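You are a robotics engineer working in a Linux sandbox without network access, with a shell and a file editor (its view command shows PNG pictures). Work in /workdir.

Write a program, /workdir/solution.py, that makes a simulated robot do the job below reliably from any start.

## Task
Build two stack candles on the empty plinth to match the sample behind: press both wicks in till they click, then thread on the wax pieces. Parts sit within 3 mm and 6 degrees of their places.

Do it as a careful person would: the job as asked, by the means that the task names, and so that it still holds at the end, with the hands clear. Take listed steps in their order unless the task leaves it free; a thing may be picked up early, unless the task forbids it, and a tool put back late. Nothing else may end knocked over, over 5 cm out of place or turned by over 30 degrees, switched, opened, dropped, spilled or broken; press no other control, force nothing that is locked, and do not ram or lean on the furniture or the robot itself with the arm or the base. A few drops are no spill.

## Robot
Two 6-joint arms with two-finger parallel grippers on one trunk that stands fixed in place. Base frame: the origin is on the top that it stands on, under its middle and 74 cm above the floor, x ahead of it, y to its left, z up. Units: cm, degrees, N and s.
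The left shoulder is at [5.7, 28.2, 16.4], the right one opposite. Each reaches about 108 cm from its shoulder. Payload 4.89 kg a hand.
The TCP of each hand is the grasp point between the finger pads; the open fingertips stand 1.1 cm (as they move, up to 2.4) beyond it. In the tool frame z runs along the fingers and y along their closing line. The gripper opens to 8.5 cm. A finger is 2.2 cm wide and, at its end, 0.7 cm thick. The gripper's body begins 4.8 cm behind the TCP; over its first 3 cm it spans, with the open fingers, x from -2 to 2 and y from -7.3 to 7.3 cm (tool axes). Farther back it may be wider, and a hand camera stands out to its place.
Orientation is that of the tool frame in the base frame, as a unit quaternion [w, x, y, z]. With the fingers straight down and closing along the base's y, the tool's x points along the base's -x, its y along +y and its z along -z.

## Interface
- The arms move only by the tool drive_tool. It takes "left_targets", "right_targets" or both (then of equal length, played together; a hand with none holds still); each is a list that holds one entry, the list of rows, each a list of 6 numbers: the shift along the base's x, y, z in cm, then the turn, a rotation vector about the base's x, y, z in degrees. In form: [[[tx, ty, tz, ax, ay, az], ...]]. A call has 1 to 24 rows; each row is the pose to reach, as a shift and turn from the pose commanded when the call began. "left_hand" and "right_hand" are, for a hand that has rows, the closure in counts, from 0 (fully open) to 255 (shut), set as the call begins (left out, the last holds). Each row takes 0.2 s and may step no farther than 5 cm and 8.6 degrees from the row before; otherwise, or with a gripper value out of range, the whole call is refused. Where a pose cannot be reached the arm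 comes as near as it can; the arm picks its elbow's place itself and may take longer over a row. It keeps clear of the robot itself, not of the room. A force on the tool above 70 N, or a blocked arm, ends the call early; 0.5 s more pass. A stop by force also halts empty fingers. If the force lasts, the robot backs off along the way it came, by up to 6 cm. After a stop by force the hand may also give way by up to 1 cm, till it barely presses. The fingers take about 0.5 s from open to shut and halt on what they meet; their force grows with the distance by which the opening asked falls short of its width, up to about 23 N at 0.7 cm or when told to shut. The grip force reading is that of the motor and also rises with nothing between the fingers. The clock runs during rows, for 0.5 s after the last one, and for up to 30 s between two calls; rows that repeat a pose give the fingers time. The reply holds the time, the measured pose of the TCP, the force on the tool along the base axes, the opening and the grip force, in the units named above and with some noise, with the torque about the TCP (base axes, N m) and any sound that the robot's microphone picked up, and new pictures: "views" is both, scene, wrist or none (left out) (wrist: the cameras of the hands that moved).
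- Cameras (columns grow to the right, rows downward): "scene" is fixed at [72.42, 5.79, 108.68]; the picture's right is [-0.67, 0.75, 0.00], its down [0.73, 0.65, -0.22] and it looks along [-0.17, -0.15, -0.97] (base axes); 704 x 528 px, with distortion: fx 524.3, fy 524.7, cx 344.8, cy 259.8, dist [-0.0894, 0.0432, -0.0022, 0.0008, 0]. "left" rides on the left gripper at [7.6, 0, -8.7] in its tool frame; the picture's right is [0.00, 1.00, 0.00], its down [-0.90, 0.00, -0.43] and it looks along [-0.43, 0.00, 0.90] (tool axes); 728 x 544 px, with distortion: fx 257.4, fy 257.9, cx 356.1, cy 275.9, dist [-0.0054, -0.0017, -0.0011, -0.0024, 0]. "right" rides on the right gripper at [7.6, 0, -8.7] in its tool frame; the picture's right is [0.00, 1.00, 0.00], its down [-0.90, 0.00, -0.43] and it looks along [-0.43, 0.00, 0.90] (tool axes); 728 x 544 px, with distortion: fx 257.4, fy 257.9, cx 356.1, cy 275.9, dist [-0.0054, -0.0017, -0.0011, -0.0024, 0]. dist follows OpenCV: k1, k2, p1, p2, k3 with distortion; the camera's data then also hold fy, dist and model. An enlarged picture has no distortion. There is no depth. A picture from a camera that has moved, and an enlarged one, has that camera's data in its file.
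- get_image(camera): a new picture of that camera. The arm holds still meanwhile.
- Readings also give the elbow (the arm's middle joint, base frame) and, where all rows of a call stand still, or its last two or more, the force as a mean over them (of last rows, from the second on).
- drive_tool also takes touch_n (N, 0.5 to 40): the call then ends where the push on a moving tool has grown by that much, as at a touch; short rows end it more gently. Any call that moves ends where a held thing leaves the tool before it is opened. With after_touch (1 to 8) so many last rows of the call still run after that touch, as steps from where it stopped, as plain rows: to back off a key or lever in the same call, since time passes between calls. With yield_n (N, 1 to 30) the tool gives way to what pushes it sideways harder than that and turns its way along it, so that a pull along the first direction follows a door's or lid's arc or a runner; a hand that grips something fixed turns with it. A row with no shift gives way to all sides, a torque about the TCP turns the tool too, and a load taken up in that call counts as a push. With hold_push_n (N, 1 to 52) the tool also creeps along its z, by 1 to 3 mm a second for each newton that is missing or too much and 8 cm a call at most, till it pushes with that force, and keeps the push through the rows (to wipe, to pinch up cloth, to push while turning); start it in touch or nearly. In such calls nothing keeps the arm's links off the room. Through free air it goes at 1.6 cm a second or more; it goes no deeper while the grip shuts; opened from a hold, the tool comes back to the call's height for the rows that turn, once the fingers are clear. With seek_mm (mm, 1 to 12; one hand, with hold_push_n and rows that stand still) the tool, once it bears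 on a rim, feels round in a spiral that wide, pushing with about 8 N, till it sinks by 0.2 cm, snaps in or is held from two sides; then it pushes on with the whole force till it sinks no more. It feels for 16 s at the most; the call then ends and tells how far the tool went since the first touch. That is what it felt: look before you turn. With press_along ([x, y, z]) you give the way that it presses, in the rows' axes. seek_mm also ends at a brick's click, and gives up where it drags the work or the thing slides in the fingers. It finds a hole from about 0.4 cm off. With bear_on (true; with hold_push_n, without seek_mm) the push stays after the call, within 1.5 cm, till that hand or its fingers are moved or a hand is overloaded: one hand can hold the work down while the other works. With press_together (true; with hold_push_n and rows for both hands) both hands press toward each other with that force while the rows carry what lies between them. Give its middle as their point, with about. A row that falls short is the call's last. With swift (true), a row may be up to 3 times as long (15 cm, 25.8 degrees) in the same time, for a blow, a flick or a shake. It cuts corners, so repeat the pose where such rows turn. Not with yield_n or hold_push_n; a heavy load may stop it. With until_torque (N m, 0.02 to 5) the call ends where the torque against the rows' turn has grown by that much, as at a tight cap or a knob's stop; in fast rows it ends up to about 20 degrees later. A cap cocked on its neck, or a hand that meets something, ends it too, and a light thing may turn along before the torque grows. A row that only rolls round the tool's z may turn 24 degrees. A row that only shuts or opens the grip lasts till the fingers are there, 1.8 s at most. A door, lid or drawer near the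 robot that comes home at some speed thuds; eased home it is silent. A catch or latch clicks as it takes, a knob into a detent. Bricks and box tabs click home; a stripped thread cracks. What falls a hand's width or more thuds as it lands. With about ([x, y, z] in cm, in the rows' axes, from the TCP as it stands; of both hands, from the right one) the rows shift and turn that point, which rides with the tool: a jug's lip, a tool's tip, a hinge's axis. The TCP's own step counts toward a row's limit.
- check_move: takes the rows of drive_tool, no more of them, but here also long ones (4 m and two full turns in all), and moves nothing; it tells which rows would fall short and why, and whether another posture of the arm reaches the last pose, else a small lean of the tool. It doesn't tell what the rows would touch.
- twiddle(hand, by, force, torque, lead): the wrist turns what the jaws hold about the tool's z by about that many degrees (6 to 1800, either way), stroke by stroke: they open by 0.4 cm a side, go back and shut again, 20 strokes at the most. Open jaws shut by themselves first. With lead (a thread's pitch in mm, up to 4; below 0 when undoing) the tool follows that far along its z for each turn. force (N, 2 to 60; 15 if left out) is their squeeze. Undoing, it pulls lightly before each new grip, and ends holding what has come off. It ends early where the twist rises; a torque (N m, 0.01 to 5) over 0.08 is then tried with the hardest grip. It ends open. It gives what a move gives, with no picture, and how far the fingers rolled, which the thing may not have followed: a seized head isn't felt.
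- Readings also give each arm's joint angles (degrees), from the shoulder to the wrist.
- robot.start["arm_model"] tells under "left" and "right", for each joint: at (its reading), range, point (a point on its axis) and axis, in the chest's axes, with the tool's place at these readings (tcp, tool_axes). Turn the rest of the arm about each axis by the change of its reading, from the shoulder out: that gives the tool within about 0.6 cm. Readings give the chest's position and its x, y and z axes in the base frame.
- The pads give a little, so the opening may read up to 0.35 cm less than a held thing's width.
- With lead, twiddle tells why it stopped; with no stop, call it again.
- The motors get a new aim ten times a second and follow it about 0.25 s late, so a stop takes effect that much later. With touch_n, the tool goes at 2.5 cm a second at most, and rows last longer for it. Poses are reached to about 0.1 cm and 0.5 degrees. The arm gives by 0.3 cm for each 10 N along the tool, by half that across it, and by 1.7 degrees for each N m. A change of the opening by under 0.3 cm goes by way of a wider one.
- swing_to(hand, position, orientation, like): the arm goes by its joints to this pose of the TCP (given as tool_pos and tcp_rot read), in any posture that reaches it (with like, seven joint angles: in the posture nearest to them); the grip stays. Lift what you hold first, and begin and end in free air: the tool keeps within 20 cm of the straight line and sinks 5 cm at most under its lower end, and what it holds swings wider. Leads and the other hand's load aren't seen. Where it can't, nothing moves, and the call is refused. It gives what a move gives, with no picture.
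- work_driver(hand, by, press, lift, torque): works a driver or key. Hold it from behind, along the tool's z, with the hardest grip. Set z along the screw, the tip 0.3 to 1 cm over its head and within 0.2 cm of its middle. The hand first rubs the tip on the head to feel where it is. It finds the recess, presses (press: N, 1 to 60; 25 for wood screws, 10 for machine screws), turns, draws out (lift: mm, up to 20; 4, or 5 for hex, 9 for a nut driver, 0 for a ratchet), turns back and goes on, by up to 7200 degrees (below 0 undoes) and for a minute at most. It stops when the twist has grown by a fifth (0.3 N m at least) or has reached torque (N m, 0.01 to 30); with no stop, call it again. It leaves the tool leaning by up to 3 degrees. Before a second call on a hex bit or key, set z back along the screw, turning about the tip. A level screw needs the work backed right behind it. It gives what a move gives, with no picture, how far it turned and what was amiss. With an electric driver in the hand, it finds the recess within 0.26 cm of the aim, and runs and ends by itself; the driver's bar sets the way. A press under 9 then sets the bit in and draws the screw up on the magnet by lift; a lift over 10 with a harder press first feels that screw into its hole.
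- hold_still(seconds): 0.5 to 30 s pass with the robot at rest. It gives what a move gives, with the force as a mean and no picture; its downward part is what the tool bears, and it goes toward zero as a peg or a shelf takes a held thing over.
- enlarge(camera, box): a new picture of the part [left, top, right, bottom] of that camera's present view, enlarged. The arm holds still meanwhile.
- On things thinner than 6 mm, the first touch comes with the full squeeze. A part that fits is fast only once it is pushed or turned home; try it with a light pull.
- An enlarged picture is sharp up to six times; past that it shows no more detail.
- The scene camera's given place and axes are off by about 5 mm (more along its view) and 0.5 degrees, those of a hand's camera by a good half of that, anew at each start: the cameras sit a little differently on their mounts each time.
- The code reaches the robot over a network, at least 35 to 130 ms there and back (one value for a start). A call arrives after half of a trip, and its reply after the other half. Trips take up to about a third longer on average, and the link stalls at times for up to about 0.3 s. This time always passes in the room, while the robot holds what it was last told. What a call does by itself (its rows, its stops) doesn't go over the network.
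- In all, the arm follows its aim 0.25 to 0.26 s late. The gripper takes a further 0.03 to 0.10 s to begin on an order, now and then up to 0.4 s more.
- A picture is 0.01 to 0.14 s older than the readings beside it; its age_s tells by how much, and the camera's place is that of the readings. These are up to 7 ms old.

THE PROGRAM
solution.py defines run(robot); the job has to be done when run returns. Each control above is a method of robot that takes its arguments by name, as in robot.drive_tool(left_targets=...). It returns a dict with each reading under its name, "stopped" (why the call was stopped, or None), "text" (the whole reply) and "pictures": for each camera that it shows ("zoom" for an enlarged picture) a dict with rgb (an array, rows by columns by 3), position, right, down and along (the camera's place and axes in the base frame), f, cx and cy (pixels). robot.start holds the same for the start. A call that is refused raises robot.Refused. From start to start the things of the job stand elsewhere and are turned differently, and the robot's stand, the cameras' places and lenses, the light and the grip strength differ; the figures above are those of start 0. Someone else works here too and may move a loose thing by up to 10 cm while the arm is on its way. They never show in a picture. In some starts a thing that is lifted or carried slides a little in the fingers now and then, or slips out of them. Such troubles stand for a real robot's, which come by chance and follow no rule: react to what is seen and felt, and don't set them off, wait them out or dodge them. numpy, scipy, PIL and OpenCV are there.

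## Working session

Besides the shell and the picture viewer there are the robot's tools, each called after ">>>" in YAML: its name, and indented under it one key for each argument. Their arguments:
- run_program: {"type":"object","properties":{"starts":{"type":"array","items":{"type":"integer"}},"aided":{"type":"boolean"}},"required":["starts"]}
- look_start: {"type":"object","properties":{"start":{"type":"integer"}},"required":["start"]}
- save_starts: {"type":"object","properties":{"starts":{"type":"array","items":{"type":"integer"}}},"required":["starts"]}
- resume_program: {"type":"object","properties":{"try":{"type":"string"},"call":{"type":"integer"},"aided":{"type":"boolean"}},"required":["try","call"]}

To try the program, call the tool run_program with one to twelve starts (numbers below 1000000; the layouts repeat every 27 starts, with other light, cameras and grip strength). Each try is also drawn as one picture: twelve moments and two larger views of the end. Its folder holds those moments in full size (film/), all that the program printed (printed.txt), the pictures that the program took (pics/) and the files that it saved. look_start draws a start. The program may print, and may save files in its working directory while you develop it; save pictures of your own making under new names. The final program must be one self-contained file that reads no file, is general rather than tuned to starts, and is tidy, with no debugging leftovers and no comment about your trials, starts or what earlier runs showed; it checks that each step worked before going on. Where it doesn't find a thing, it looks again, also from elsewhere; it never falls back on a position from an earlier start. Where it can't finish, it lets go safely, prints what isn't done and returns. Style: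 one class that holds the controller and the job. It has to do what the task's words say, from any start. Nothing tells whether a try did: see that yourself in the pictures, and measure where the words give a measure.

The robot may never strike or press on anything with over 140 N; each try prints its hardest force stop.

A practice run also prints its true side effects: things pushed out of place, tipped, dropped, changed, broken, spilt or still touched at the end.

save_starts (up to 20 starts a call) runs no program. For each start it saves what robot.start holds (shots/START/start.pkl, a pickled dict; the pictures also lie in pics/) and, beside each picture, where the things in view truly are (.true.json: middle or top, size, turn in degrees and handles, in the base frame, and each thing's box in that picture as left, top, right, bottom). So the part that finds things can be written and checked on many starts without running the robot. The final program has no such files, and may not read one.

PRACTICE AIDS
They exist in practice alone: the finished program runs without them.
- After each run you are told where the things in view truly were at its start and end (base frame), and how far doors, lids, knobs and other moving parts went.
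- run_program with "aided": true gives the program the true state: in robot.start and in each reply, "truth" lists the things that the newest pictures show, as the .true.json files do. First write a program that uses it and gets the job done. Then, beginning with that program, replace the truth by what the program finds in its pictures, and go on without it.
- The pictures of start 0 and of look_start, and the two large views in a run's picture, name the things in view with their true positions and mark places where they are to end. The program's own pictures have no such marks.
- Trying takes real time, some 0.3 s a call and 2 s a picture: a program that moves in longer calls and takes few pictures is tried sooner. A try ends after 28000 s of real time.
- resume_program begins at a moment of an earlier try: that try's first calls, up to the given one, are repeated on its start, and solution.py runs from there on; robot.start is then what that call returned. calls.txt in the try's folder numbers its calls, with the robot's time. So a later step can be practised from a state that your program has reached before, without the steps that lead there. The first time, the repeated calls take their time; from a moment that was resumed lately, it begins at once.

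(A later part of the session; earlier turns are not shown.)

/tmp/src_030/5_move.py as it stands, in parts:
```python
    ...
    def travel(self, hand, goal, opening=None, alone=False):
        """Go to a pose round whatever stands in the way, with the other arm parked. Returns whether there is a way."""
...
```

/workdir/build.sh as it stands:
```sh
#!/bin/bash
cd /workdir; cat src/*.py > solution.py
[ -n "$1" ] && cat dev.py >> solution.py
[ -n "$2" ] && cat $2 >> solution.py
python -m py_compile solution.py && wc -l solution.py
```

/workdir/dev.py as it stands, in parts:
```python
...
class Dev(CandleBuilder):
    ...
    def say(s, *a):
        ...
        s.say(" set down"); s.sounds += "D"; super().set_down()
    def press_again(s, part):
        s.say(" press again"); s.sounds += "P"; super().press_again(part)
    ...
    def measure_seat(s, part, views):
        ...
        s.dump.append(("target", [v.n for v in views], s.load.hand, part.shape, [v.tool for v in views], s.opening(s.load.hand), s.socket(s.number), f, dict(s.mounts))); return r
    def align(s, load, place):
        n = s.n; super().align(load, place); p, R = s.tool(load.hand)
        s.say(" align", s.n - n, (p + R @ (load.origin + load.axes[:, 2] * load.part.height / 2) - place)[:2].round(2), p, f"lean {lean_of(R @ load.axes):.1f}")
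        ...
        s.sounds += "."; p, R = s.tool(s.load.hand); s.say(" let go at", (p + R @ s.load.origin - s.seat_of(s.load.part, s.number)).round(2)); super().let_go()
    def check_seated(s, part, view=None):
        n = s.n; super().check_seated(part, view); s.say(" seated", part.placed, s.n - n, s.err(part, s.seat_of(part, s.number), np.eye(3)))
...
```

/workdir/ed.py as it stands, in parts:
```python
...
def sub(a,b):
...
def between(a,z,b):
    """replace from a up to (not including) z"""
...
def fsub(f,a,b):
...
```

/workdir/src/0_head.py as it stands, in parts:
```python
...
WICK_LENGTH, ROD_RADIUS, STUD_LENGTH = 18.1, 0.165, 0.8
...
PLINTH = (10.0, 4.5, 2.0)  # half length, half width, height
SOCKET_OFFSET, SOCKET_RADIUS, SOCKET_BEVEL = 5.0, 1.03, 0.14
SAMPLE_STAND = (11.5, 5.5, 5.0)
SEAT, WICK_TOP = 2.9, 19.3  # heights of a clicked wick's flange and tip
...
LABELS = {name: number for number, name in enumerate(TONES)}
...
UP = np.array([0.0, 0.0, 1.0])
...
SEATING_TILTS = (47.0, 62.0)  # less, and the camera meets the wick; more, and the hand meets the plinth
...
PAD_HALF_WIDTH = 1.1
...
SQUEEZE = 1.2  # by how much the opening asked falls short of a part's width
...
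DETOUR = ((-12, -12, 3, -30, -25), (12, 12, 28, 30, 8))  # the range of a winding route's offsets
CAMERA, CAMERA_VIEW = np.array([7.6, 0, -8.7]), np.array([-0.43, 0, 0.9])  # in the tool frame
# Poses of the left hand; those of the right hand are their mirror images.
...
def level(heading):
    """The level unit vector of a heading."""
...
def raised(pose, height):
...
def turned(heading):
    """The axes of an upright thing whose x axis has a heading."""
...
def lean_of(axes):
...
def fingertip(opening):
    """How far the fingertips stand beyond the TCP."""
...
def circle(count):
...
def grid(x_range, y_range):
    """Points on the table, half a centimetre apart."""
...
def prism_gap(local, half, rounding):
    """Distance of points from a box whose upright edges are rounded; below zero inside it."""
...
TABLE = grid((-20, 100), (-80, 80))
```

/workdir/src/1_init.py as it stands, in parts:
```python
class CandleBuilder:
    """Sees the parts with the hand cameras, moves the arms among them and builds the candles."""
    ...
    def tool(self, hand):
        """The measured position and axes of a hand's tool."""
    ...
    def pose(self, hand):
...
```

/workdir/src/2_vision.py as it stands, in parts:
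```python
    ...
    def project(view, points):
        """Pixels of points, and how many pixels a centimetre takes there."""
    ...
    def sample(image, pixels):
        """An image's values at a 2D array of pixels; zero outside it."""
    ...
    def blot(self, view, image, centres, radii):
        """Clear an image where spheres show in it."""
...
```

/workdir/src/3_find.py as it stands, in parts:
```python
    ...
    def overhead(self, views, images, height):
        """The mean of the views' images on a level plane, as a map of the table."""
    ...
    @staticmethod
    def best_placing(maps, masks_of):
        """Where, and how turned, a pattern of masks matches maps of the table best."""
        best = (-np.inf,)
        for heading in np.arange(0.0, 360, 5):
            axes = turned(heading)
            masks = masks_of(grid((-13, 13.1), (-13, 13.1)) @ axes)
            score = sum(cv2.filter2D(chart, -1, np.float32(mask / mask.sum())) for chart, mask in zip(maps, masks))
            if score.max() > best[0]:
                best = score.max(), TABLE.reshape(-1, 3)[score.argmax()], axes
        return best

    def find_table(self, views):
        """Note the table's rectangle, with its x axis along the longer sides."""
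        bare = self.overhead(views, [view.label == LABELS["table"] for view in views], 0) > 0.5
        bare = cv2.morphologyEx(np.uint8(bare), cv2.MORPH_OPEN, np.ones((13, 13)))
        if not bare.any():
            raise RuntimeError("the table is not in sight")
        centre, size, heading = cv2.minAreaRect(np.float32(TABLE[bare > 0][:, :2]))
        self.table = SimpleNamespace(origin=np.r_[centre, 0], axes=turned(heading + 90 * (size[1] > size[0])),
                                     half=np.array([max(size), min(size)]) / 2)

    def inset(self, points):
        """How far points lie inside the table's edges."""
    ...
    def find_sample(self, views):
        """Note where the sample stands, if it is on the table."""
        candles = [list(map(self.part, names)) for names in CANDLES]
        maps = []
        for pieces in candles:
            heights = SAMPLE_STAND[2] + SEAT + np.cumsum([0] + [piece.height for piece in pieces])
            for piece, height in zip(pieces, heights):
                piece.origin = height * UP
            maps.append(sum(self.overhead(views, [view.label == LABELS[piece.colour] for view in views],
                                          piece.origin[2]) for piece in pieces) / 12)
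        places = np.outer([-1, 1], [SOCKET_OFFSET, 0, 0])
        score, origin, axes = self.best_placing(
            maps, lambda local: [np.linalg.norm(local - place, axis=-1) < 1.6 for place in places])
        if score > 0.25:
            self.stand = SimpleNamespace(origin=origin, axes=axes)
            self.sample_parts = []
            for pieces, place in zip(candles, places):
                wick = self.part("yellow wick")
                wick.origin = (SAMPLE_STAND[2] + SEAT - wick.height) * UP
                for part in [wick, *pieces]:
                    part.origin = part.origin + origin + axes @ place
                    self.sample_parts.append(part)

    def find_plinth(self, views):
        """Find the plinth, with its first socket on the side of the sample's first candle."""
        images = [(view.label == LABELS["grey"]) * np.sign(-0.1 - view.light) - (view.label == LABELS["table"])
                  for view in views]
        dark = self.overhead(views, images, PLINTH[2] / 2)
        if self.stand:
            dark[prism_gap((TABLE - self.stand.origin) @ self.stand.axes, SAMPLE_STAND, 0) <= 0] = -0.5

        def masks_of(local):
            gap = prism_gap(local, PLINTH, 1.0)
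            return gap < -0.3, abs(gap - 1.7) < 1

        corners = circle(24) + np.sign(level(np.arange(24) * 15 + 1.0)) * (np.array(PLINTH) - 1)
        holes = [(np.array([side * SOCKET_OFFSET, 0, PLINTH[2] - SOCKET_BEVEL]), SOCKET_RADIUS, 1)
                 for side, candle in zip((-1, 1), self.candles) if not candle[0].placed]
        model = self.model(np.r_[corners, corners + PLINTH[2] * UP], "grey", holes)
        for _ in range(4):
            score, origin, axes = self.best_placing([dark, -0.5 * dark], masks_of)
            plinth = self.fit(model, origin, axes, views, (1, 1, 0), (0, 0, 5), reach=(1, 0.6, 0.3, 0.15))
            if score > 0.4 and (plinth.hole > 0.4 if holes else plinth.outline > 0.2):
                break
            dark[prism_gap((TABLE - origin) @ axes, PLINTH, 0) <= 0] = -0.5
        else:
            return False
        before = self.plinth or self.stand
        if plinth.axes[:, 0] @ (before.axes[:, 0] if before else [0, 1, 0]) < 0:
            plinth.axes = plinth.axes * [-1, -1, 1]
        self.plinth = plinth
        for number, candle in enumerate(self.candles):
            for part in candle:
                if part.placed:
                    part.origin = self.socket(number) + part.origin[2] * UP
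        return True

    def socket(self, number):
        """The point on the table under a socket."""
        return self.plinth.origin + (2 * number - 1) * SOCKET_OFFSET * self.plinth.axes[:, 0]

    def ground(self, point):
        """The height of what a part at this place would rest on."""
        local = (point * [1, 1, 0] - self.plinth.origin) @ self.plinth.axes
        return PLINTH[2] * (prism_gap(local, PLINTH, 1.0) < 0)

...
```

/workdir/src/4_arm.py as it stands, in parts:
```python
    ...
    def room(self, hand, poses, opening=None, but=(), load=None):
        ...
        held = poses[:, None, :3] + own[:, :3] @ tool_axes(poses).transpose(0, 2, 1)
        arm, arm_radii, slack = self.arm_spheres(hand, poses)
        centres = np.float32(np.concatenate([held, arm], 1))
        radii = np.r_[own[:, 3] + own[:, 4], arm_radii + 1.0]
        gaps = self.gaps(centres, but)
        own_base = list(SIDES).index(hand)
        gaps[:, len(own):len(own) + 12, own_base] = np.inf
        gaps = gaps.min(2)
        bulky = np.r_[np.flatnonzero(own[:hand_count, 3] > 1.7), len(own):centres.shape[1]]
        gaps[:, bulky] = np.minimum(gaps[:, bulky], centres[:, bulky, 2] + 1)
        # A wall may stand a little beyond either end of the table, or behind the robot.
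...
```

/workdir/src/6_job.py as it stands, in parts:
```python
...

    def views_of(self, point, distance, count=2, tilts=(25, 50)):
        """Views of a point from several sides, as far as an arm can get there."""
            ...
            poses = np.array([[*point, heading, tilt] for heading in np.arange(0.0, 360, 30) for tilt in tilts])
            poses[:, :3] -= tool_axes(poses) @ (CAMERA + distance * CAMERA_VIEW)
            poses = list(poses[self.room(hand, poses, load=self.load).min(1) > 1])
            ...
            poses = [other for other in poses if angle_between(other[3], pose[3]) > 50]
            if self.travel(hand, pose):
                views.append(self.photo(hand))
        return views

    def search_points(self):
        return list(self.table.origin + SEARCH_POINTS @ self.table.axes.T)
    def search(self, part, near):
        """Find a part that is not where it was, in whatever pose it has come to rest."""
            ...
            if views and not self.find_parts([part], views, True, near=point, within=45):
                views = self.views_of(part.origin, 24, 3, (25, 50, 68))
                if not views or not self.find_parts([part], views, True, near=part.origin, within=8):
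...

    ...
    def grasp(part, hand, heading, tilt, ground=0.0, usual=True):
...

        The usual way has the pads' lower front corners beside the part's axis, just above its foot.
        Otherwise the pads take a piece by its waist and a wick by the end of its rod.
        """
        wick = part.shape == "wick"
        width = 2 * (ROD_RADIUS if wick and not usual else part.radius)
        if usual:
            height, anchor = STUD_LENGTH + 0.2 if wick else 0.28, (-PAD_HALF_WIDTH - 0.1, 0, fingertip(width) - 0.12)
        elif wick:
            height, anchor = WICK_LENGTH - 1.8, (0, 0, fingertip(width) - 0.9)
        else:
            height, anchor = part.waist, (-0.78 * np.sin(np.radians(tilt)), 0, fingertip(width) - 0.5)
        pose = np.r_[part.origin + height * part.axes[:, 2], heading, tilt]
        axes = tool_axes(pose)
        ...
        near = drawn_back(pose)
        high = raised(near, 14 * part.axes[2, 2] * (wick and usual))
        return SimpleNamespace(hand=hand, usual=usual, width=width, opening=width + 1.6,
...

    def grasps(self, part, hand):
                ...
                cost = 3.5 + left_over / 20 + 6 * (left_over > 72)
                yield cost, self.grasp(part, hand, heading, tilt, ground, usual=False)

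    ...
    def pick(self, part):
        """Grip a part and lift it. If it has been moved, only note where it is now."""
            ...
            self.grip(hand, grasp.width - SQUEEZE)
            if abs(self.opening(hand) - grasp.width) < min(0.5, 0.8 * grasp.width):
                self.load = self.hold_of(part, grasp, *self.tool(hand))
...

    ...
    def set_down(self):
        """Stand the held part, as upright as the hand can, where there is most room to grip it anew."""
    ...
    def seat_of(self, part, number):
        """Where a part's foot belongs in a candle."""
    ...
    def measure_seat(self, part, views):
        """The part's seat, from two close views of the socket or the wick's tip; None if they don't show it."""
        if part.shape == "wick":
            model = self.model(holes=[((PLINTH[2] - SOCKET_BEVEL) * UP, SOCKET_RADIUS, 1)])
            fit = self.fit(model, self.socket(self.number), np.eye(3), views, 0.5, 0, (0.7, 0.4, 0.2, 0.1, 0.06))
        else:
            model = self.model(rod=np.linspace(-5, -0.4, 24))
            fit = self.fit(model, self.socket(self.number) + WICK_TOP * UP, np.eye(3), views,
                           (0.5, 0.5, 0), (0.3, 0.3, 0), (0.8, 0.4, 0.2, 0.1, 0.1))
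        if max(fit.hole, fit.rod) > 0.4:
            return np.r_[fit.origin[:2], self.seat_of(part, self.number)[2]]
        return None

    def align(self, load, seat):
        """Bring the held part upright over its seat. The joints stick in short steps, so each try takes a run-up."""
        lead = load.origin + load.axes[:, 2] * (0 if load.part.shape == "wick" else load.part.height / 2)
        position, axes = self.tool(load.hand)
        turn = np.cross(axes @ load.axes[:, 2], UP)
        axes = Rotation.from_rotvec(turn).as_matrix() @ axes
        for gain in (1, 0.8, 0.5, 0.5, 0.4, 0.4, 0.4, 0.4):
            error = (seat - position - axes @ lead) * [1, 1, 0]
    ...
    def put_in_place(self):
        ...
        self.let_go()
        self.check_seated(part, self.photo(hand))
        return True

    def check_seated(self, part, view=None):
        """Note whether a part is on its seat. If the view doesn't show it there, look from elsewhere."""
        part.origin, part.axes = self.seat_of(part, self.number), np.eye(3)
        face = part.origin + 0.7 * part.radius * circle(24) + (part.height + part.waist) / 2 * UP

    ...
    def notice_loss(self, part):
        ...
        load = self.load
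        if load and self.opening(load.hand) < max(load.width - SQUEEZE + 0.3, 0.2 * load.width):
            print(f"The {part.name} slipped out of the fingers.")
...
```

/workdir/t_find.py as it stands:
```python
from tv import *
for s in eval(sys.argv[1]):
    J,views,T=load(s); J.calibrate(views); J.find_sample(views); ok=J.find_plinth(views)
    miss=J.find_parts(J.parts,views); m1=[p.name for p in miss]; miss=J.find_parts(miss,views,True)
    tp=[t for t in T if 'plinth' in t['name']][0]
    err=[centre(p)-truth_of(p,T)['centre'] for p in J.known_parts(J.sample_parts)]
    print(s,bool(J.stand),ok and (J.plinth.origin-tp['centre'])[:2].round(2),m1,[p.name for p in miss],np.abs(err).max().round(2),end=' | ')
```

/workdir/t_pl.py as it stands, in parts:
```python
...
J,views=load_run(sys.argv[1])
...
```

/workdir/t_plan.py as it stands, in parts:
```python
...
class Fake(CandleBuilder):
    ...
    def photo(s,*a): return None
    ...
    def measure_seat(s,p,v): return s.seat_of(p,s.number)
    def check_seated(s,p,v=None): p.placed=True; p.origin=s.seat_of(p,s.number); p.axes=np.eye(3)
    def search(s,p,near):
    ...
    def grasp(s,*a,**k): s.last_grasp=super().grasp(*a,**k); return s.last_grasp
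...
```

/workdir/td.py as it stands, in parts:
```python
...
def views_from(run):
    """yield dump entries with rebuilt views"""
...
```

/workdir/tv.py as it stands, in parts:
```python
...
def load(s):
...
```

```bash
cd /workdir; grep -A42 "shifted belief" runs/031_start20/log.txt | sed -n '1,12p;36,75p' | cut -c1-190; echo; head -62 runs/031_start21/log.txt | cut -c1-170
```

```text
[44|55]    shifted belief [-7.8  1.7  0. ]
[44|55] == wick 1
[44|55]  grasp [ 24.2 -21.2  -0. ] left True [180.  50.] room 4.5
[47|60]  look True moved [ 0.08 -0.04  0.  ] err [-0.01  0.11 -0.05] tilt 0.0/0
[49|61]  look True moved [-0.14  0.07  0.  ] err [-0.14  0.19 -0.05] tilt 0.0/0
[58|77]  hold True d [ 0.07 -0.13 -0.06] lean [-0.1  0.2] o 0.61 h 0.00 r 0.76 w 3.73 err [ 0.23  0.13 -0.03] tilt 0.2/0
[58|77]  target [29.61  5.64  0.06] off [-0.08  0.09] lean 0.0 h 0.02 r 0.00 heading 180 []
[58|77]  search plinth
[76|100]  plinth [36.41 -1.09 -0.  ]
[81|106]  hold True d [ 0.09 -0.17 -0.07] lean [-0.1  0.1] o 0.66 h 0.00 r 0.76 w 3.73 err [0.19 0.13 0.01] tilt 0.4/0
[81|106]  target [37.6   3.83 -0.13] off [0.16 0.03] lean 0.0 h 0.77 r 0.00 heading 165 []
[86|113]  align 4 [-0.01 -0.02] [38.52  3.39  6.39] lean 0.2
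[141|198]  seated True 0 err [-0.07 -0.    0.  ] tilt 0.0/0
[141|198] == pink ball 0
[141|198]  grasp [34.1 30.7  0. ] right True [165.  50.] room 1.1
[145|203]  look True moved [-0.1  -0.05 -0.  ] err [-0.    0.09  0.  ] tilt 0.0/0
[153|216]  hold True d [ 0.05 -0.09 -0.2 ] lean [-0.1 -0.1] o 0.85 h 0.77 r 0.00 w 4.09 err [ 0.06  0.11 -0.02] tilt 0.4/0
[153|216]  target [35.51 -5.98 19.3 ] off [0.12 0.01] lean 0.0 h 0.00 r 0.92 heading 165 [([35.5, -6.1, 10.3], 0)]
[156|220]  align 2 [-0.    0.02] [36.38 -6.29 23.28] lean 0.2
[157|225]  let go at [0.1  0.05 4.97]
--
[160|228]    shifted belief [-7.3  3.2  0. ]
[160|228] == pink spindle 1
[160|228]  grasp [55.5 -4.  -0. ] right True [120.  50.] room 2.9
[164|232]  look True moved [0.08 0.07 0.  ] err [ 0.1   0.11 -0.  ] tilt 0.0/0
[172|245]  hold True d [ 0.07 -0.13 -0.07] lean [-0.3  2. ] o 0.83 h 0.73 r 0.00 w 4.91 err [ 0.07  0.1  -0.09] tilt 2.1/3
[172|245]  target [29.16  7.1  19.3 ] off [-0.93  0.12] lean 0.0 h 0.00 r 0.20 heading 180 []
[172|245]  search plinth
[178|251]  plinth [ -6.39 -59.94  -0.  ]
[178|251]  set down
[182|261]    touch 2 True [40.84, 0.2, 7.78] [0.3, -0.9, 0.7] 4.91
[182|261]  let go at [43.44 55.85 -0.49]
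[183|262]    heard pop
[184|264]  search [40.1 -0.1  5.2]
[214|302]  grasp [40. -1.  0.] right False [75.  1.] room 5.1
[216|306]    heard pop
[216|306]  grasp [40. -1.  0.] right False [105. -20.] room 7.9
[219|309]  search [40. -1.  0.]
[268|374]    STOPPED stopped in row 12 (right hand): the force on the tool passed its limit at 84 N (the readings are from after the stop); the commanded pose is now the measured one
[268|374]  grasp [40.4 -1.1  2.5] right False [279.  62.] room 3.1
[270|376]    STOPPED stopped in row 6 (right hand): the force on the tool passed its limit at 74 N (the readings are from after the stop); the commanded pose is now the measured one
[270|376]  grasp [40.4 -1.1  2.5] left False [ 99. -40.] room 2.6
[277|387]  search [40.4 -1.1  2.5]
[308|429]    heard snap
[308|429]  grasp [40.3  1.4  0. ] left False [285.   1.] room 5.2
[310|432]    STOPPED stopped in row 5 (left hand): the force on the tool passed its limit at 80 N (the readings are from after the stop); the commanded pose is now the measured one
[310|432]  grasp [40.3  1.4  0. ] left False [255. -20.] room 7.9
[313|438]  look False moved [ 1.61  1.69 -0.  ] err [ 0.84  2.43 -2.  ] tilt 0.0/0
[313|438]  grasp [41.9  3.1  0. ] left False [255.   1.] room 6.5
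[315|441]    heard snap, pop
[316|441]  search [41.9  3.1  0. ]
[330|457]    heard snap

[14|18]    shifted belief [-5.2 -6.1  0. ]
[14|18] == wick 1
[14|18]  grasp [34.4 11.3  0. ] left True [180.  50.] room 3.9
[18|27]  look True moved [-0.06  0.04 -0.  ] err [ 0.12 -0.06 -0.05] tilt 0.0/0
[20|29]  look True moved [-0.16  0.02  0.  ] err [-0.03 -0.04 -0.05] tilt 0.0/0
[28|40]  hold True d [-0.02  0.05 -0.02] lean [-0.1 -0.6] o 0.66 h 0.00 r 0.76 w 3.79 err [ 0.11  0.06 -0.05] tilt 0.7/1
[28|40]  target [29.44 -3.73 -0.34] off [-0.03  0.65] lean 0.0 h 0.12 r 0.00 heading 210 []
[28|40]  search plinth
[45|63]    heard thud
[45|63]    STOPPED stopped in row 10 (left hand): the held thing left the tool; the commanded pose is now the measured one
[46|64]  search [40.9 20.5 26.8]
[62|82]  found [41.4 29.4  2. ] err [ 0.22 -0.05  0.02] tilt 95.8/96
[62|82]  grasp [41.4 29.4  2. ] left False [76.  1.] room 3.3
[66|87]  look True moved [ 0.03  0.11 -0.01] err [0.24 0.06 0.07] tilt 95.4/96
[70|95]  search [41.4 29.5  2. ]
[85|113]  found [42.9 29.1  2. ] err [0.21 0.02 0.01] tilt 95.9/96
[85|113]  grasp [42.9 29.1  2. ] left False [77.  1.] room 3.6
[88|117]  look True moved [ 0.07  0.04 -0.  ] err [0.28 0.06 0.03] tilt 95.7/96
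[92|126]  search [42.9 29.1  2. ]
[107|143]  found [42.8 29.   2. ] err [ 0.16 -0.04  0.01] tilt 95.9/96
[107|143]  grasp [42.8 29.   2. ] left False [256.   1.] room 3.7
[112|154]  search [42.8 29.   2. ]
[128|174]  found [42.8 29.   2. ] err [ 0.16 -0.02  0.  ] tilt 95.9/96
[128|174]  look False moved [-0.01  0.02  0.  ] err [ 0.16 -0.02  0.  ] tilt 95.9/96
[128|174]  grasp [42.8 29.   2. ] left False [76.  1.] room 3.6
[131|177]  look True moved [ 0.06  0.06 -0.  ] err [ 0.23  0.04 -0.02] tilt 96.0/96
[134|184]    STOPPED stopped in row 4 (left hand): the held thing left the tool; the commanded pose is now the measured one
[135|185]  search [46.6 44.7  5.5]
[150|204]  found [42.8 29.2  2. ] err [ 0.13 -0.07 -0.02] tilt 96.1/96
[150|204]  grasp [42.8 29.2  2. ] left False [72.  1.] room 4.0
[154|209]  look True moved [ 0.04  0.04 -0.  ] err [ 0.19 -0.04 -0.  ] tilt 95.9/96
[158|218]  search [42.8 29.2  2. ]
[174|238]  found [43.5 29.   2. ] err [ 0.16  0.   -0.  ] tilt 95.9/96
[174|238]  grasp [43.5 29.   2. ] left False [250.   1.] room 4.0
[177|241]  search [43.5 29.   2. ]
[193|260]  found [43.5 29.   2. ] err [ 0.16 -0.04 -0.  ] tilt 95.9/96
[193|260]  look False moved [-0.   -0.04 -0.  ] err [ 0.16 -0.04 -0.  ] tilt 95.9/96
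[193|260]  grasp [43.5 29.   2. ] left False [70.  1.] room 4.3
[196|263]  look True moved [ 0.03  0.05 -0.01] err [0.19 0.01 0.07] tilt 95.4/96
[200|272]  search [43.5 29.   2. ]
[216|292]  found [43.5 29.   2. ] err [ 0.19 -0.02 -0.03] tilt 96.1/96
[216|292]  grasp [43.5 29.   2. ] left False [250.   1.] room 4.0
[219|295]  search [43.5 29.   2. ]
[235|314]  found [43.5 29.   2. ] err [ 0.2  -0.05 -0.01] tilt 96.0/96
[235|314]  look False moved [ 0.   -0.03 -0.  ] err [ 0.2  -0.05 -0.01] tilt 96.0/96
[235|314]  grasp [43.5 29.   2. ] left False [70.  1.] room 4.4
[238|317]  look True moved [ 0.05  0.05 -0.01] err [0.23 0.01 0.09] tilt 95.3/96
[242|326]  search [43.5 29.   2. ]
[258|346]  found [41.3 29.9  2. ] err [ 0.16  0.06 -0.01] tilt 96.0/96
[258|346]  grasp [41.3 29.9  2. ] left False [245.   1.] room 3.9
[261|349]  search [41.3 29.9  2. ]
[277|368]  found [41.3 29.9  2. ] err [0.18 0.01 0.03] tilt 95.7/96
[277|368]  look False moved [ 0.01 -0.05 -0.  ] err [0.18 0.01 0.03] tilt 95.7/96
[277|368]  grasp [41.3 29.9  2. ] left False [64.  1.] room 4.1
[280|372]  look True moved [ 0.07  0.03 -0.  ] err [0.24 0.05 0.04] tilt 95.6/96
[284|380]  search [41.4 29.9  2. ]
[300|400]  found [41.3 29.9  2. ] err [ 0.17  0.02 -0.02] tilt 96.0/96
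[300|400]  grasp [41.3 29.9  2. ] left False [245.   1.] room 3.9
[303|403]  search [41.3 29.9  2. ]
[319|422]  found [41.3 29.9  2. ] err [ 0.19 -0.01  0.01] tilt 95.8/96
[319|422]  look False moved [ 0.   -0.02 -0.  ] err [ 0.19 -0.01  0.01] tilt 95.8/96
[319|422]  grasp [41.3 29.9  2. ] left False [64.  1.] room 4.1
```

View /workdir/runs/031_start20/film.png

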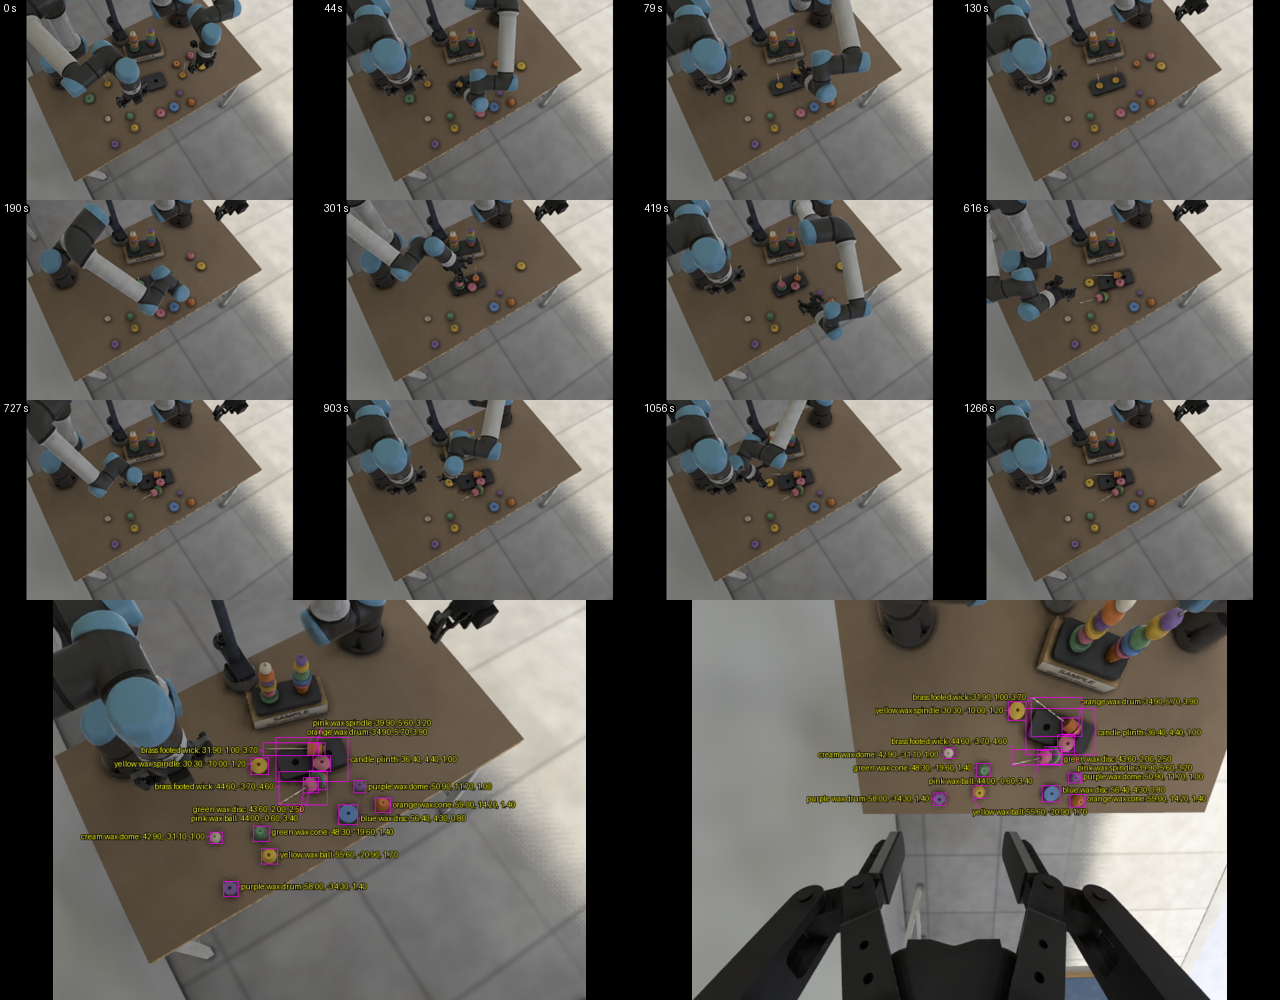

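```bash
cd /workdir
grep -A28 "shifted belief" runs/031_start21/log.txt | tail -29 | cut -c1-170; python t_pics.py runs/031_start20 173 178 | cut -c1-200
```

```text
[777|1089]    shifted belief [0.3 1.5 0. ]
[777|1089] == purple drum 0
[777|1089]  grasp [ 58.  -37.1   0. ] left True [255.  50.] room 2.4
[782|1097]  look True moved [-0.01 -0.1  -0.  ] err [0.14 0.02 0.  ] tilt 0.0/0
[791|1112]  hold True d [0.15 0.08 0.02] lean [-0.1 -0.1] o 0.57 h 0.73 r 0.00 w 3.78 err [ 0.12 -0.02 -0.02] tilt 0.1/0
[791|1112]  target [44.44 -0.24 19.3 ] off [-0.3  -1.41] lean 0.0 h 0.00 r 0.92 heading 255 [([44.3, -0.2, 10.3], 0)]
[800|1125]  align 8 [0.01 0.01] [44.66  0.83 23.09] lean 0.1
[801|1128]  let go at [-0.29 -1.41  4.98]
[804|1130]  seated True 0 err [0.44 1.26 0.  ] tilt 0.0/0
[804|1130] == orange cone 0
[804|1130]  grasp [57.3 -5.8 -0. ] right True [165.  50.] room 3.9
[810|1140]  look True moved [ 0.09  0.09 -0.  ] err [ 0.25  0.12 -0.  ] tilt 0.0/0
[818|1152]  hold True d [ 0.21 -0.18  0.07] lean [-0.2  0.8] o 0.42 h 0.83 r 0.00 w 4.21 err [ 0.21  0.09 -0.05] tilt 0.9/0
[818|1152]  target [4.482e+01 2.000e-02 1.930e+01] off [ 0.08 -1.14] lean 0.1 h 0.00 r 0.69 heading 165 [([44.3, -0.2, 10.3], 0)]
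[824|1160]  align 5 [0. 0.] [45.81 -0.39 23.17] lean 0.4
[825|1162]    heard pop
[825|1162]    touch 4 True [45.69, -0.42, 21.58] [0.9, 0.1, -0.5] 4.21
[826|1163]    heard snap
[831|1167]  hold True d [ 0.17 -0.19  0.05] lean [-0.3  0.5] o 0.43 h 0.82 r 0.00 w 4.21 err [ 0.21  0.01 -0.03] tilt 0.4/0
[831|1167]  target [44.3   0.75 19.3 ] off [-0.45 -0.41] lean 0.0 h 0.00 r 0.34 heading 135 [([44.3, -0.2, 10.3], 0)]
[831|1167]  search plinth
[837|1173]  plinth [39.64  0.7  -0.  ]
[842|1179]  hold True d [ 0.15 -0.28  0.03] lean [-0.3  0.2] o 0.43 h 0.83 r 0.00 w 4.21 err [ 0.21 -0.18 -0.02] tilt 0.2/0
[842|1179]  target [44.59 -0.4  19.3 ] off [ 0.03 -0.23] lean 0.0 h 0.00 r 0.92 heading 90 [([44.3, -0.2, 10.3], 0)]
[846|1185]  align 3 [-0.01  0.02] [44.32 -1.39 23.16] lean 0.2
[847|1186]  let go at [ 0.01 -0.19  4.98]
[850|1189]  seated True 0 err [0.26 0.13 0.  ] tilt 0.0/0
[850|1189] == cream dome 0
[850|1189]  grasp [ 40.8 -27.7   0. ] right True [315.  50.] room 1.4
187 187 [(175, 'runs/031_start20/pics/207_right.png'), (178, 'runs/031_start20/pics/210_right.png')]
```

View /workdir/pics/a.png

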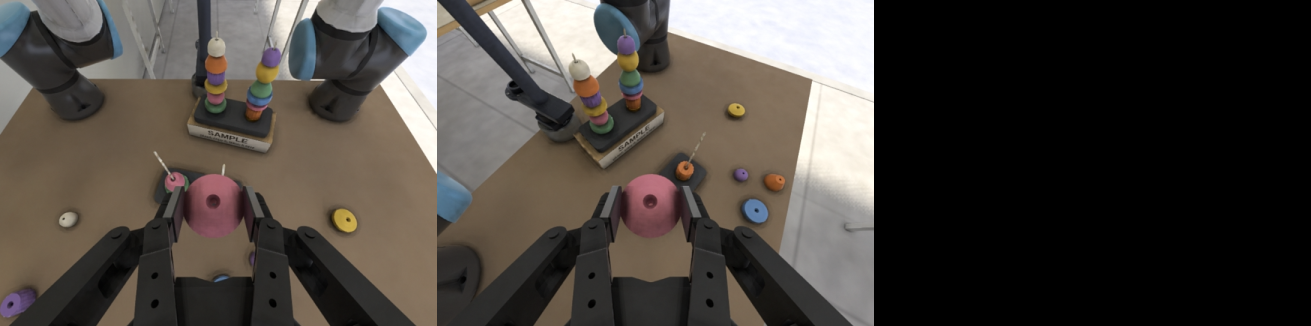

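```bash
cd /workdir && python - <<'E'
from ed import *
between('    def find_plinth(self, views):','    def ground(self, point):','''    def find_plinth(self, views):
        """Find the plinth, with its first socket on the side of the sample's first candle."""
        images = [(view.label == LABELS["grey"]) * np.sign(-0.1 - view.light) - (view.label == LABELS["table"])
                  for view in views]
        dark = self.overhead(views, images, PLINTH[2] / 2)
        if self.stand:
            dark[prism_gap((TABLE - self.stand.origin) @ self.stand.axes, SAMPLE_STAND, 0) <= 0] = -0.5
        area = self.inset(TABLE) > 0
        if self.plinth:
            area &= np.linalg.norm(TABLE - self.plinth.origin, axis=2) < 20

        def masks_of(local):
            gap = prism_gap(local, PLINTH, 1.0)
            return gap < -0.3, abs(gap - 1.7) < 1

        built = [[part for part in candle if part.placed] for candle in self.candles]
        corners = circle(24) + np.sign(level(np.arange(24) * 15 + 1.0)) * (np.array(PLINTH) - 1)
        holes = [(socket + (PLINTH[2] - SOCKET_BEVEL) * UP, SOCKET_RADIUS, 1)
                 for socket, parts in zip(SOCKETS, built) if not parts]
        model = self.model(np.r_[corners, corners + PLINTH[2] * UP], "grey", holes)
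        before = self.plinth or self.stand
        for _ in range(4):
            score, origin, axes = self.best_placing([dark, -0.5 * dark], masks_of, area)
            if axes[:, 0] @ (before.axes[:, 0] if before else [0, 1, 0]) < 0:
                axes = axes * [-1, -1, 1]
            fit = self.fit(model, origin, axes, views, (1, 1, 0), (0, 0, 5), reach=(1, 0.6, 0.3, 0.15))
            tops = [(parts[-1], fit.origin + fit.axes @ socket + parts[-1].origin[2] * UP)
                    for socket, parts in zip(SOCKETS, built) if parts]
            if score > 0.4 and (fit.hole > 0.4 or not holes) and all(self.shows(views, *top) for top in tops):
                self.note_plinth(fit.origin, fit.axes)
                return True
            area &= np.linalg.norm(TABLE - origin, axis=2) > PLINTH[1]
        return False

    def note_plinth(self, origin, axes):
        """Note the plinth's place, and with it that of all that is built on it."""
        self.plinth = SimpleNamespace(origin=origin, axes=axes)
        for number, candle in enumerate(self.candles):
            for part in candle:
                if part.placed:
                    part.origin = self.seat_of(part, number)

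    def shows(self, views, part, origin):
        """Whether any view has a part's colour where its top would be if it stood at a point."""
        face = origin + 0.7 * part.radius * circle(24)[None] + (part.height + part.waist) / 2 * UP
        return any(self.sample(np.float32(view.label == LABELS[part.colour]), self.project(view, face)[0]).mean() > 0.3
                   for view in views)

    def socket(self, number):
        """The point on the table under a socket."""
        return self.plinth.origin + self.plinth.axes @ SOCKETS[number]

''')
between('    def best_placing(maps, masks_of):','    def find_table','''    def best_placing(maps, masks_of, area):
        """Where in an area, and how turned, a pattern of masks matches maps of the table best."""
        best = (-np.inf, 0 * UP, np.eye(3))
        for heading in np.arange(0.0, 360, 5):
            axes = turned(heading)
            masks = masks_of(grid((-13, 13.1), (-13, 13.1)) @ axes)
            score = sum(cv2.filter2D(chart, -1, np.float32(mask / mask.sum())) for chart, mask in zip(maps, masks))
            score[~area] = -np.inf
            if score.max() > best[0]:
                best = score.max(), TABLE.reshape(-1, 3)[score.argmax()], axes
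        return best

''')
sub('''        places = np.outer([-1, 1], [SOCKET_OFFSET, 0, 0])
        score, origin, axes = self.best_placing(
            maps, lambda local: [np.linalg.norm(local - place, axis=-1) < 1.6 for place in places])''',
'''        score, origin, axes = self.best_placing(
            maps, lambda local: np.linalg.norm(local - SOCKETS[:, None, None], axis=-1) < 1.6, self.inset(TABLE) > -5)''')
sub("for pieces, place in zip(candles, places):","for pieces, socket in zip(candles, SOCKETS):")
sub("part.origin = part.origin + origin + axes @ place","part.origin = part.origin + origin + axes @ socket")
sub("SOCKET_OFFSET, SOCKET_RADIUS, SOCKET_BEVEL = 5.0, 1.03, 0.14","SOCKETS = np.array([(-5.0, 0, 0), (5.0, 0, 0)])\nSOCKET_RADIUS, SOCKET_BEVEL = 1.03, 0.14")
sub("CAMERA, CAMERA_VIEW = np.array([7.6, 0, -8.7]), np.array([-0.43, 0, 0.9])  # in the tool frame",
    "CAMERA = np.array([7.6, 0, -8.7])  # in the tool frame\nSIGHT = np.array([-0.11, 0, 0.99])  # a line of sight from it that passes above the fingers and what they hold")
sub("(CAMERA + distance * CAMERA_VIEW)","(CAMERA + distance * SIGHT)")
sub("count=2, tilts=(25, 50)):","count=2, tilts=(10, 30)):")
sub("24, 3, (25, 50, 68))","24, 3, (10, 30, 50))")
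sub('''            if self.travel(hand, pose):
                views.append(self.photo(hand))
''','''            if self.travel(hand, pose):
                views.append(self.photo(hand))
                if self.load:
                    self.blot(views[-1], views[-1].free, [self.tool(hand)[0]], [self.load.part.radius + 1])
''')
between('        part.origin, part.axes = self.seat_of(part, self.number), np.eye(3)\n        face =','    def press_again','''        seat = self.seat_of(part, self.number)
        part.origin, part.axes = seat, np.eye(3)
        part.placed = self.shows(views, part, seat) or self.shows(self.views_of(seat, 24), part, seat)
        if not part.placed:
            part.origin = None

''')
sub('''    def check_seated(self, part, view=None):
        """Note whether a part is on its seat. If the view doesn't show it there, look from elsewhere."""''',
'''    def check_seated(self, part, views=()):
        """Note whether a part is on its seat. If the views don't show it there, look from elsewhere."""''')
sub("self.check_seated(part, self.photo(hand))","self.check_seated(part, [self.photo(hand)])")
between('        if part.shape == "wick":\n            model = self.model(holes=','    def align(','''        if part.shape == "wick":
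            model, place = self.model(holes=[((PLINTH[2] - SOCKET_BEVEL) * UP, SOCKET_RADIUS, 1)]), 0 * UP
            slack = 0.5, 0
        else:
            model, place = self.model(rod=np.linspace(-5, -0.4, 24)), WICK_TOP * UP
            slack = (0.5, 0.5, 0), (0.3, 0.3, 0)
        place = place + self.socket(self.number)
        for reach in ((1.2, 0.8, 0.4), (0.7, 0.4, 0.2, 0.1, 0.07)):
            fit = self.fit(model, place, np.eye(3), views, *slack, reach)
            place[:2] = fit.origin[:2]
        if max(fit.hole, fit.rod) < 0.5:
            return None
        offset = (place - self.socket(self.number)) * [1, 1, 0]
        if np.linalg.norm(offset) > 0.6:
            self.note_plinth(self.plinth.origin + offset, self.plinth.axes)
        return np.r_[place[:2], self.seat_of(part, self.number)[2]]

''')
# wick grasps by the flange
between('        The usual way has the pads','        pose = np.r_[part.origin + height','''        The usual way has the pads' lower front corners beside the part's axis, just above its foot.
        Otherwise the pads' ends take the part by its waist. A standing wick is neared from above its tip.
        """
        wick, width = part.shape == "wick", 2 * part.radius
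        if usual:
            height, anchor = STUD_LENGTH + 0.2 if wick else 0.28, (-PAD_HALF_WIDTH - 0.1, 0, fingertip(width) - 0.12)
        else:
            height, anchor = part.waist, (-0.78 * np.sin(np.radians(tilt)), 0, fingertip(width) - 0.5)
''')
sub("high = raised(near, 14 * part.axes[2, 2] * (wick and usual))","high = raised(near, 14 * max(part.axes[2, 2], 0) * wick)")
sub('''                yield cost, self.grasp(part, hand, heading, tilt, ground, usual=False)''','''                if part.shape != "wick" or abs(tilt + lean) > SEATING_TILTS[0]:
                    yield cost, self.grasp(part, hand, heading, tilt, ground, usual=False)''')
sub("< min(0.5, 0.8 * grasp.width):","< 0.5:")
sub("< max(load.width - SQUEEZE + 0.3, 0.2 * load.width):","< load.width - SQUEEZE + 0.3:")
sub("> 1.7), len(own):centres.shape[1]]","> 1.7), hand_count:centres.shape[1]]")
fsub('dev.py','def check_seated(s, part, view=None):','def check_seated(s, part, view=()):')
fsub('t_plan.py','def check_seated(s,p,v=None)','def check_seated(s,p,v=())')
E
grep -h " target " runs/0{28,29,30}_*/log.txt | grep -o " h [0-9.]* r [0-9.]*" | awk '{m=($2>$4)?$2:$4; print m}' | sort | uniq -c | awk '{printf "%s:%s ",$2,$1}'; echo
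cat > t_seat.py <<'E'
from td import *
rng=np.random.default_rng(0); out=[]
for run in sys.argv[1:]:
  for J,kind,n,h,name,v,before,f in views_from(run):
    if kind=='target':
        row=[]
        for d in (0,0.7,1.4):
            J.number=0; J.plinth=SimpleNamespace(origin=before+[5,0,0]+d*level(rng.uniform(0,360)),axes=np.eye(3))
            part=[p for p in J.candles[0] if p.shape==name][0]
            r=J.measure_seat(part,v); row.append(np.nan if r is None else np.linalg.norm((r-f.origin)[:2]))
        out.append(row)
out=np.array(out); print(len(out),'none',np.isnan(out).sum(0),'>0.03',(out>.03).sum(0),'>.1',(out>.1).sum(0),np.nanmax(out,0).round(2),np.nanmedian(out,0).round(3))
E
python t_find.py "range(27,54)" | tr '|' '\n' | awk '$NF>0.4 || /False \[|False False|wick/' | tr '\n' '|' & python t_seat.py runs/030_start1[0158] runs/028_start14; wait
```

```text
0.61:3 0.62:2 0.63:2 0.64:1 0.65:5 0.66:2 0.67:10 0.69:4 0.72:1 0.75:1 0.78:1 0.81:1 0.82:2 0.83:2 0.85:1 0.86:3 0.87:4 0.88:10 0.89:6 0.90:7 0.91:6 0.92:125 
70 none [ 0  0 11] >0.03 [0 0 3] >.1 [0 0 3] [0.  0.  1.5] [0. 0. 0.]
27 True [-0.27  0.06] [] [] 0.52 | 30 True [0.4  0.07] [] [] 0.44 | 31 True [ 0.03 -0.28] [] [] 0.43 | 32 False [0.32 0.25] [] [] 0.36 | 34 True [ 0.05 -0.09] ['wick'] [] 0.3 | 40 True [-0.24 -0.05] [] [] 0.41 | 49 False [ 0.32 -0.17] [] [] 0.37 | 53 False [0.08 0.12] [] [] 0.14 |
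```

```bash
cd /workdir && cat > exp.py <<'E'


class Exp(Dev):
    force = None
    def carrying(s, load, point, heading, tilts=SEATING_TILTS):
        if s.force is not None and tilts is not SEATING_TILTS: tilts = (s.force, s.force)
        return CandleBuilder.carrying(load, point, heading, tilts)
    def grasps(s, part, hand):
        for c, g in super().grasps(part, hand):
            if part.shape == "wick" and lean_of(part.axes) > 60 and (g.usual or (s.number == 1 and abs(g.pose[4]) > 25)): continue
            yield c, g
    def install(s, part):
        if part.shape == "wick":
            s.say("== lay down", part.name)
            try:
                for _ in range(3):
                    if not s.load and lean_of(part.axes) < 5: s.pick(part)
                if s.load:
                    s.force = -45; s.set_down(); s.force = None; s.sounds += "~"; s.search(part, part.origin)
            except RuntimeError as e: s.say("exp", e)
            s.force = None
        if (part.name, s.number) in (("wick", 0), ("pink spindle", 1), ("purple drum", 0), ("cream dome", 0)):
            d = level(s.chance.uniform(0, 360)) * (6 if part.name != "purple drum" else 1.5); s.say("   shifted belief", d.round(1))
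            s.note_plinth(s.plinth.origin + d, s.plinth.axes)
        super().install(part)


def run(robot):
    Exp(robot).run()
E
./build.sh dev exp.py
```

```text
1423 solution.py
```

>>> run_program:
  starts: [20,21,24]
  aided: true

```text
start 20: the program ran to its end; ended at 739 s after 493 calls; force stops 0; side effects: none; picture: runs/032_start20/film.png
truly, at the start (base frame, cm): candle plinth middle [36.5, -1.2, 1.0], turned 78.0 degrees; green wax disc middle [26.8, -34.6, 0.8], turned -15.0 degrees; pink wax ball middle [34.0, 30.6, 1.7], turned 140.0 degrees; yellow wax spindle middle [43.1, 32.5, 1.2], turned -24.0 degrees; purple wax drum middle [58.0, -34.3, 1.4], turned 97.0 degrees; orange wax cone middle [59.0, 14.2, 1.4], turned 47.0 degrees; cream wax dome middle [42.9, -31.1, 1.0], turned -65.0 degrees; orange wax drum middle [34.5, 20.1, 1.4], turned 2.0 degrees; pink wax spindle middle [55.5, -4.0, 1.2], turned 163.0 degrees; blue wax disc middle [56.4, 4.3, 0.8], turned -157.0 degrees; green wax cone middle [48.3, -19.6, 1.4], turned -149.0 degrees; yellow wax ball middle [55.6, -20.9, 1.7], turned -67.0 degrees; purple wax dome middle [50.9, 11.7, 1.0], turned -175.0 degrees; brass footed wick middle [24.3, -21.4, 9.1], turned 84.0 degrees; brass footed wick middle [42.3, 19.4, 9.1], turned 121.0 degrees; finished sample middle [16.5, 7.6, 12.2], turned 74.0 degrees
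truly, at the end (base frame, cm): candle plinth middle [36.6, -0.8, 1.0], turned 79.0 degrees; green wax disc middle [35.6, -5.7, 3.7], turned -15.0 degrees; pink wax ball middle [35.6, -5.6, 6.2], turned 135.0 degrees; yellow wax spindle middle [35.7, -5.7, 9.1], turned -32.0 degrees; purple wax drum middle [35.6, -5.7, 11.7], turned 109.0 degrees; orange wax cone middle [35.6, -5.7, 14.5], turned 62.0 degrees; cream wax dome middle [35.6, -5.7, 16.9], turned -36.0 degrees; orange wax drum middle [37.6, 4.1, 4.3], turned 4.0 degrees; pink wax spindle middle [37.6, 4.2, 6.9], turned -146.0 degrees; blue wax disc middle [37.6, 4.1, 8.9], turned -134.0 degrees; green wax cone middle [37.6, 4.2, 11.1], turned 140.0 degrees; yellow wax ball middle [37.7, 4.1, 14.2], turned -77.0 degrees; purple wax dome middle [37.5, 4.2, 16.9], turned -158.0 degrees; brass footed wick middle [37.6, 4.1, 10.3], turned 78.0 degrees; brass footed wick middle [35.6, -5.7, 10.3], turned -161.0 degrees
A wick came loose and has to be pressed home again.
Candle 1: done
Candle 2: done
D.~S|D.SLs.D.~S|D.Ss.|.|.|.|L.|.|ps.|.|.|.|.|L.|. 493 calls 738 s 910 real

start 21: the program ran to its end; ended at 913 s after 586 calls; force stops 0; side effects: none; picture: runs/032_start21/film.png
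truly, at the start (base frame, cm): candle plinth middle [39.4, 0.7, 1.0], turned 169.0 degrees; green wax disc middle [39.7, -18.0, 0.8], turned 78.0 degrees; pink wax ball middle [34.3, 22.8, 1.7], turned -3.0 degrees; yellow wax spindle middle [54.3, 14.3, 1.2], turned 179.0 degrees; purple wax drum middle [57.9, -37.2, 1.4], turned -13.0 degrees; orange wax cone middle [57.1, -5.8, 1.4], turned -49.0 degrees; cream wax dome middle [40.6, -27.8, 1.0], turned 111.0 degrees; orange wax drum middle [22.9, 16.3, 1.4], turned 5.0 degrees; pink wax spindle middle [49.2, -20.7, 1.2], turned -72.0 degrees; blue wax disc middle [58.0, 4.9, 0.8], turned 54.0 degrees; green wax cone middle [32.7, -13.0, 1.4], turned -94.0 degrees; yellow wax ball middle [57.2, -44.5, 1.7], turned -58.0 degrees; purple wax dome middle [46.7, -27.2, 1.0], turned 0.0 degrees; brass footed wick middle [26.5, -20.7, 9.1], turned -54.0 degrees; brass footed wick middle [34.2, 11.4, 9.1], turned 84.0 degrees
truly, at the end (base frame, cm): candle plinth middle [39.4, 0.7, 1.0], turned 169.0 degrees; green wax disc middle [44.4, -0.2, 3.7], turned 72.0 degrees; pink wax ball middle [44.4, -0.3, 6.2], turned 0.0 degrees; yellow wax spindle middle [44.4, -0.2, 9.1], turned -179.0 degrees; purple wax drum middle [44.3, -0.2, 11.7], turned -71.0 degrees; orange wax cone middle [44.4, -0.2, 14.5], turned -51.0 degrees; cream wax dome middle [44.3, -0.2, 16.9], turned 48.0 degrees; orange wax drum middle [34.5, 1.6, 4.3], turned 79.0 degrees; pink wax spindle middle [34.5, 1.7, 6.9], turned -35.0 degrees; blue wax disc middle [34.5, 1.7, 8.9], turned 51.0 degrees; green wax cone middle [34.5, 1.6, 11.1], turned -104.0 degrees; yellow wax ball middle [34.5, 1.6, 14.2], turned -176.0 degrees; purple wax dome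 middle [34.5, 1.6, 16.9], turned -3.0 degrees; brass footed wick middle [44.3, -0.2, 10.3], turned 49.0 degrees; brass footed wick middle [34.5, 1.6, 10.3], turned 108.0 degrees
A wick came loose and has to be pressed home again.
A wick came loose and has to be pressed home again.
A wick came loose and has to be pressed home again.
Candle 1: done
Candle 2: done
D.~S|D.SLs.D.~S|D.Ss.|.|ps.|.|Lps.|ps.|.|.|.|D.SD.S.|.|L.|. 586 calls 913 s 1070 real

start 24: the program ran to its end; ended at 816 s after 513 calls; force stops 0; side effects: none; picture: runs/032_start24/film.png
truly, at the start (base frame, cm): candle plinth middle [30.3, -7.9, 1.0], turned 96.0 degrees; green wax disc middle [53.0, 2.1, 0.8], turned -5.0 degrees; pink wax ball middle [40.2, 23.8, 1.7], turned -36.0 degrees; yellow wax spindle middle [55.0, 15.8, 1.2], turned 61.0 degrees; purple wax drum middle [51.8, -7.7, 1.4], turned 18.0 degrees; orange wax cone middle [43.4, 14.3, 1.4], turned -6.0 degrees; cream wax dome middle [42.5, -52.0, 1.0], turned -74.0 degrees; orange wax drum middle [33.1, 20.2, 1.4], turned 147.0 degrees; pink wax spindle middle [56.1, -38.8, 1.2], turned 155.0 degrees; blue wax disc middle [30.1, 33.9, 0.8], turned -125.0 degrees; green wax cone middle [31.1, -24.6, 1.4], turned 171.0 degrees; yellow wax ball middle [52.4, -24.5, 1.7], turned 109.0 degrees; purple wax dome middle [41.8, -26.6, 1.0], turned 78.0 degrees; brass footed wick middle [29.9, -33.0, 9.1], turned 68.0 degrees; brass footed wick middle [44.6, 5.5, 9.1], turned 100.0 degrees
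truly, at the end (base frame, cm): candle plinth middle [30.3, -7.9, 1.0], turned 96.0 degrees; green wax disc middle [30.8, -12.9, 3.7], turned 3.0 degrees; pink wax ball middle [30.8, -13.0, 6.2], turned -48.0 degrees; yellow wax spindle middle [30.9, -12.9, 9.1], turned 64.0 degrees; purple wax drum middle [30.8, -12.8, 11.7], turned 25.0 degrees; orange wax cone middle [30.8, -12.9, 14.5], turned -16.0 degrees; cream wax dome middle [30.8, -12.9, 16.9], turned -49.0 degrees; orange wax drum middle [29.7, -2.9, 4.3], turned -130.0 degrees; pink wax spindle middle [29.7, -3.0, 6.9], turned 161.0 degrees; blue wax disc middle [29.7, -2.9, 8.9], turned -65.0 degrees; green wax cone middle [29.7, -2.9, 11.1], turned -144.0 degrees; yellow wax ball middle [29.8, -2.9, 14.2], turned 114.0 degrees; purple wax dome middle [29.7, -2.9, 16.9], turned 84.0 degrees; brass footed wick middle [29.8, -2.9, 10.3], turned 79.0 degrees; brass footed wick middle [30.8, -12.9, 10.3], turned 49.0 degrees
Trouble with the wick: the right arm has no clear way out
Candle 1: done
Candle 2: done
D.~S|D.SLs.D.~S|D.Ss.|.|.|.|L.|.|.|.|.|.|.|L.|. 513 calls 816 s 979 real
```

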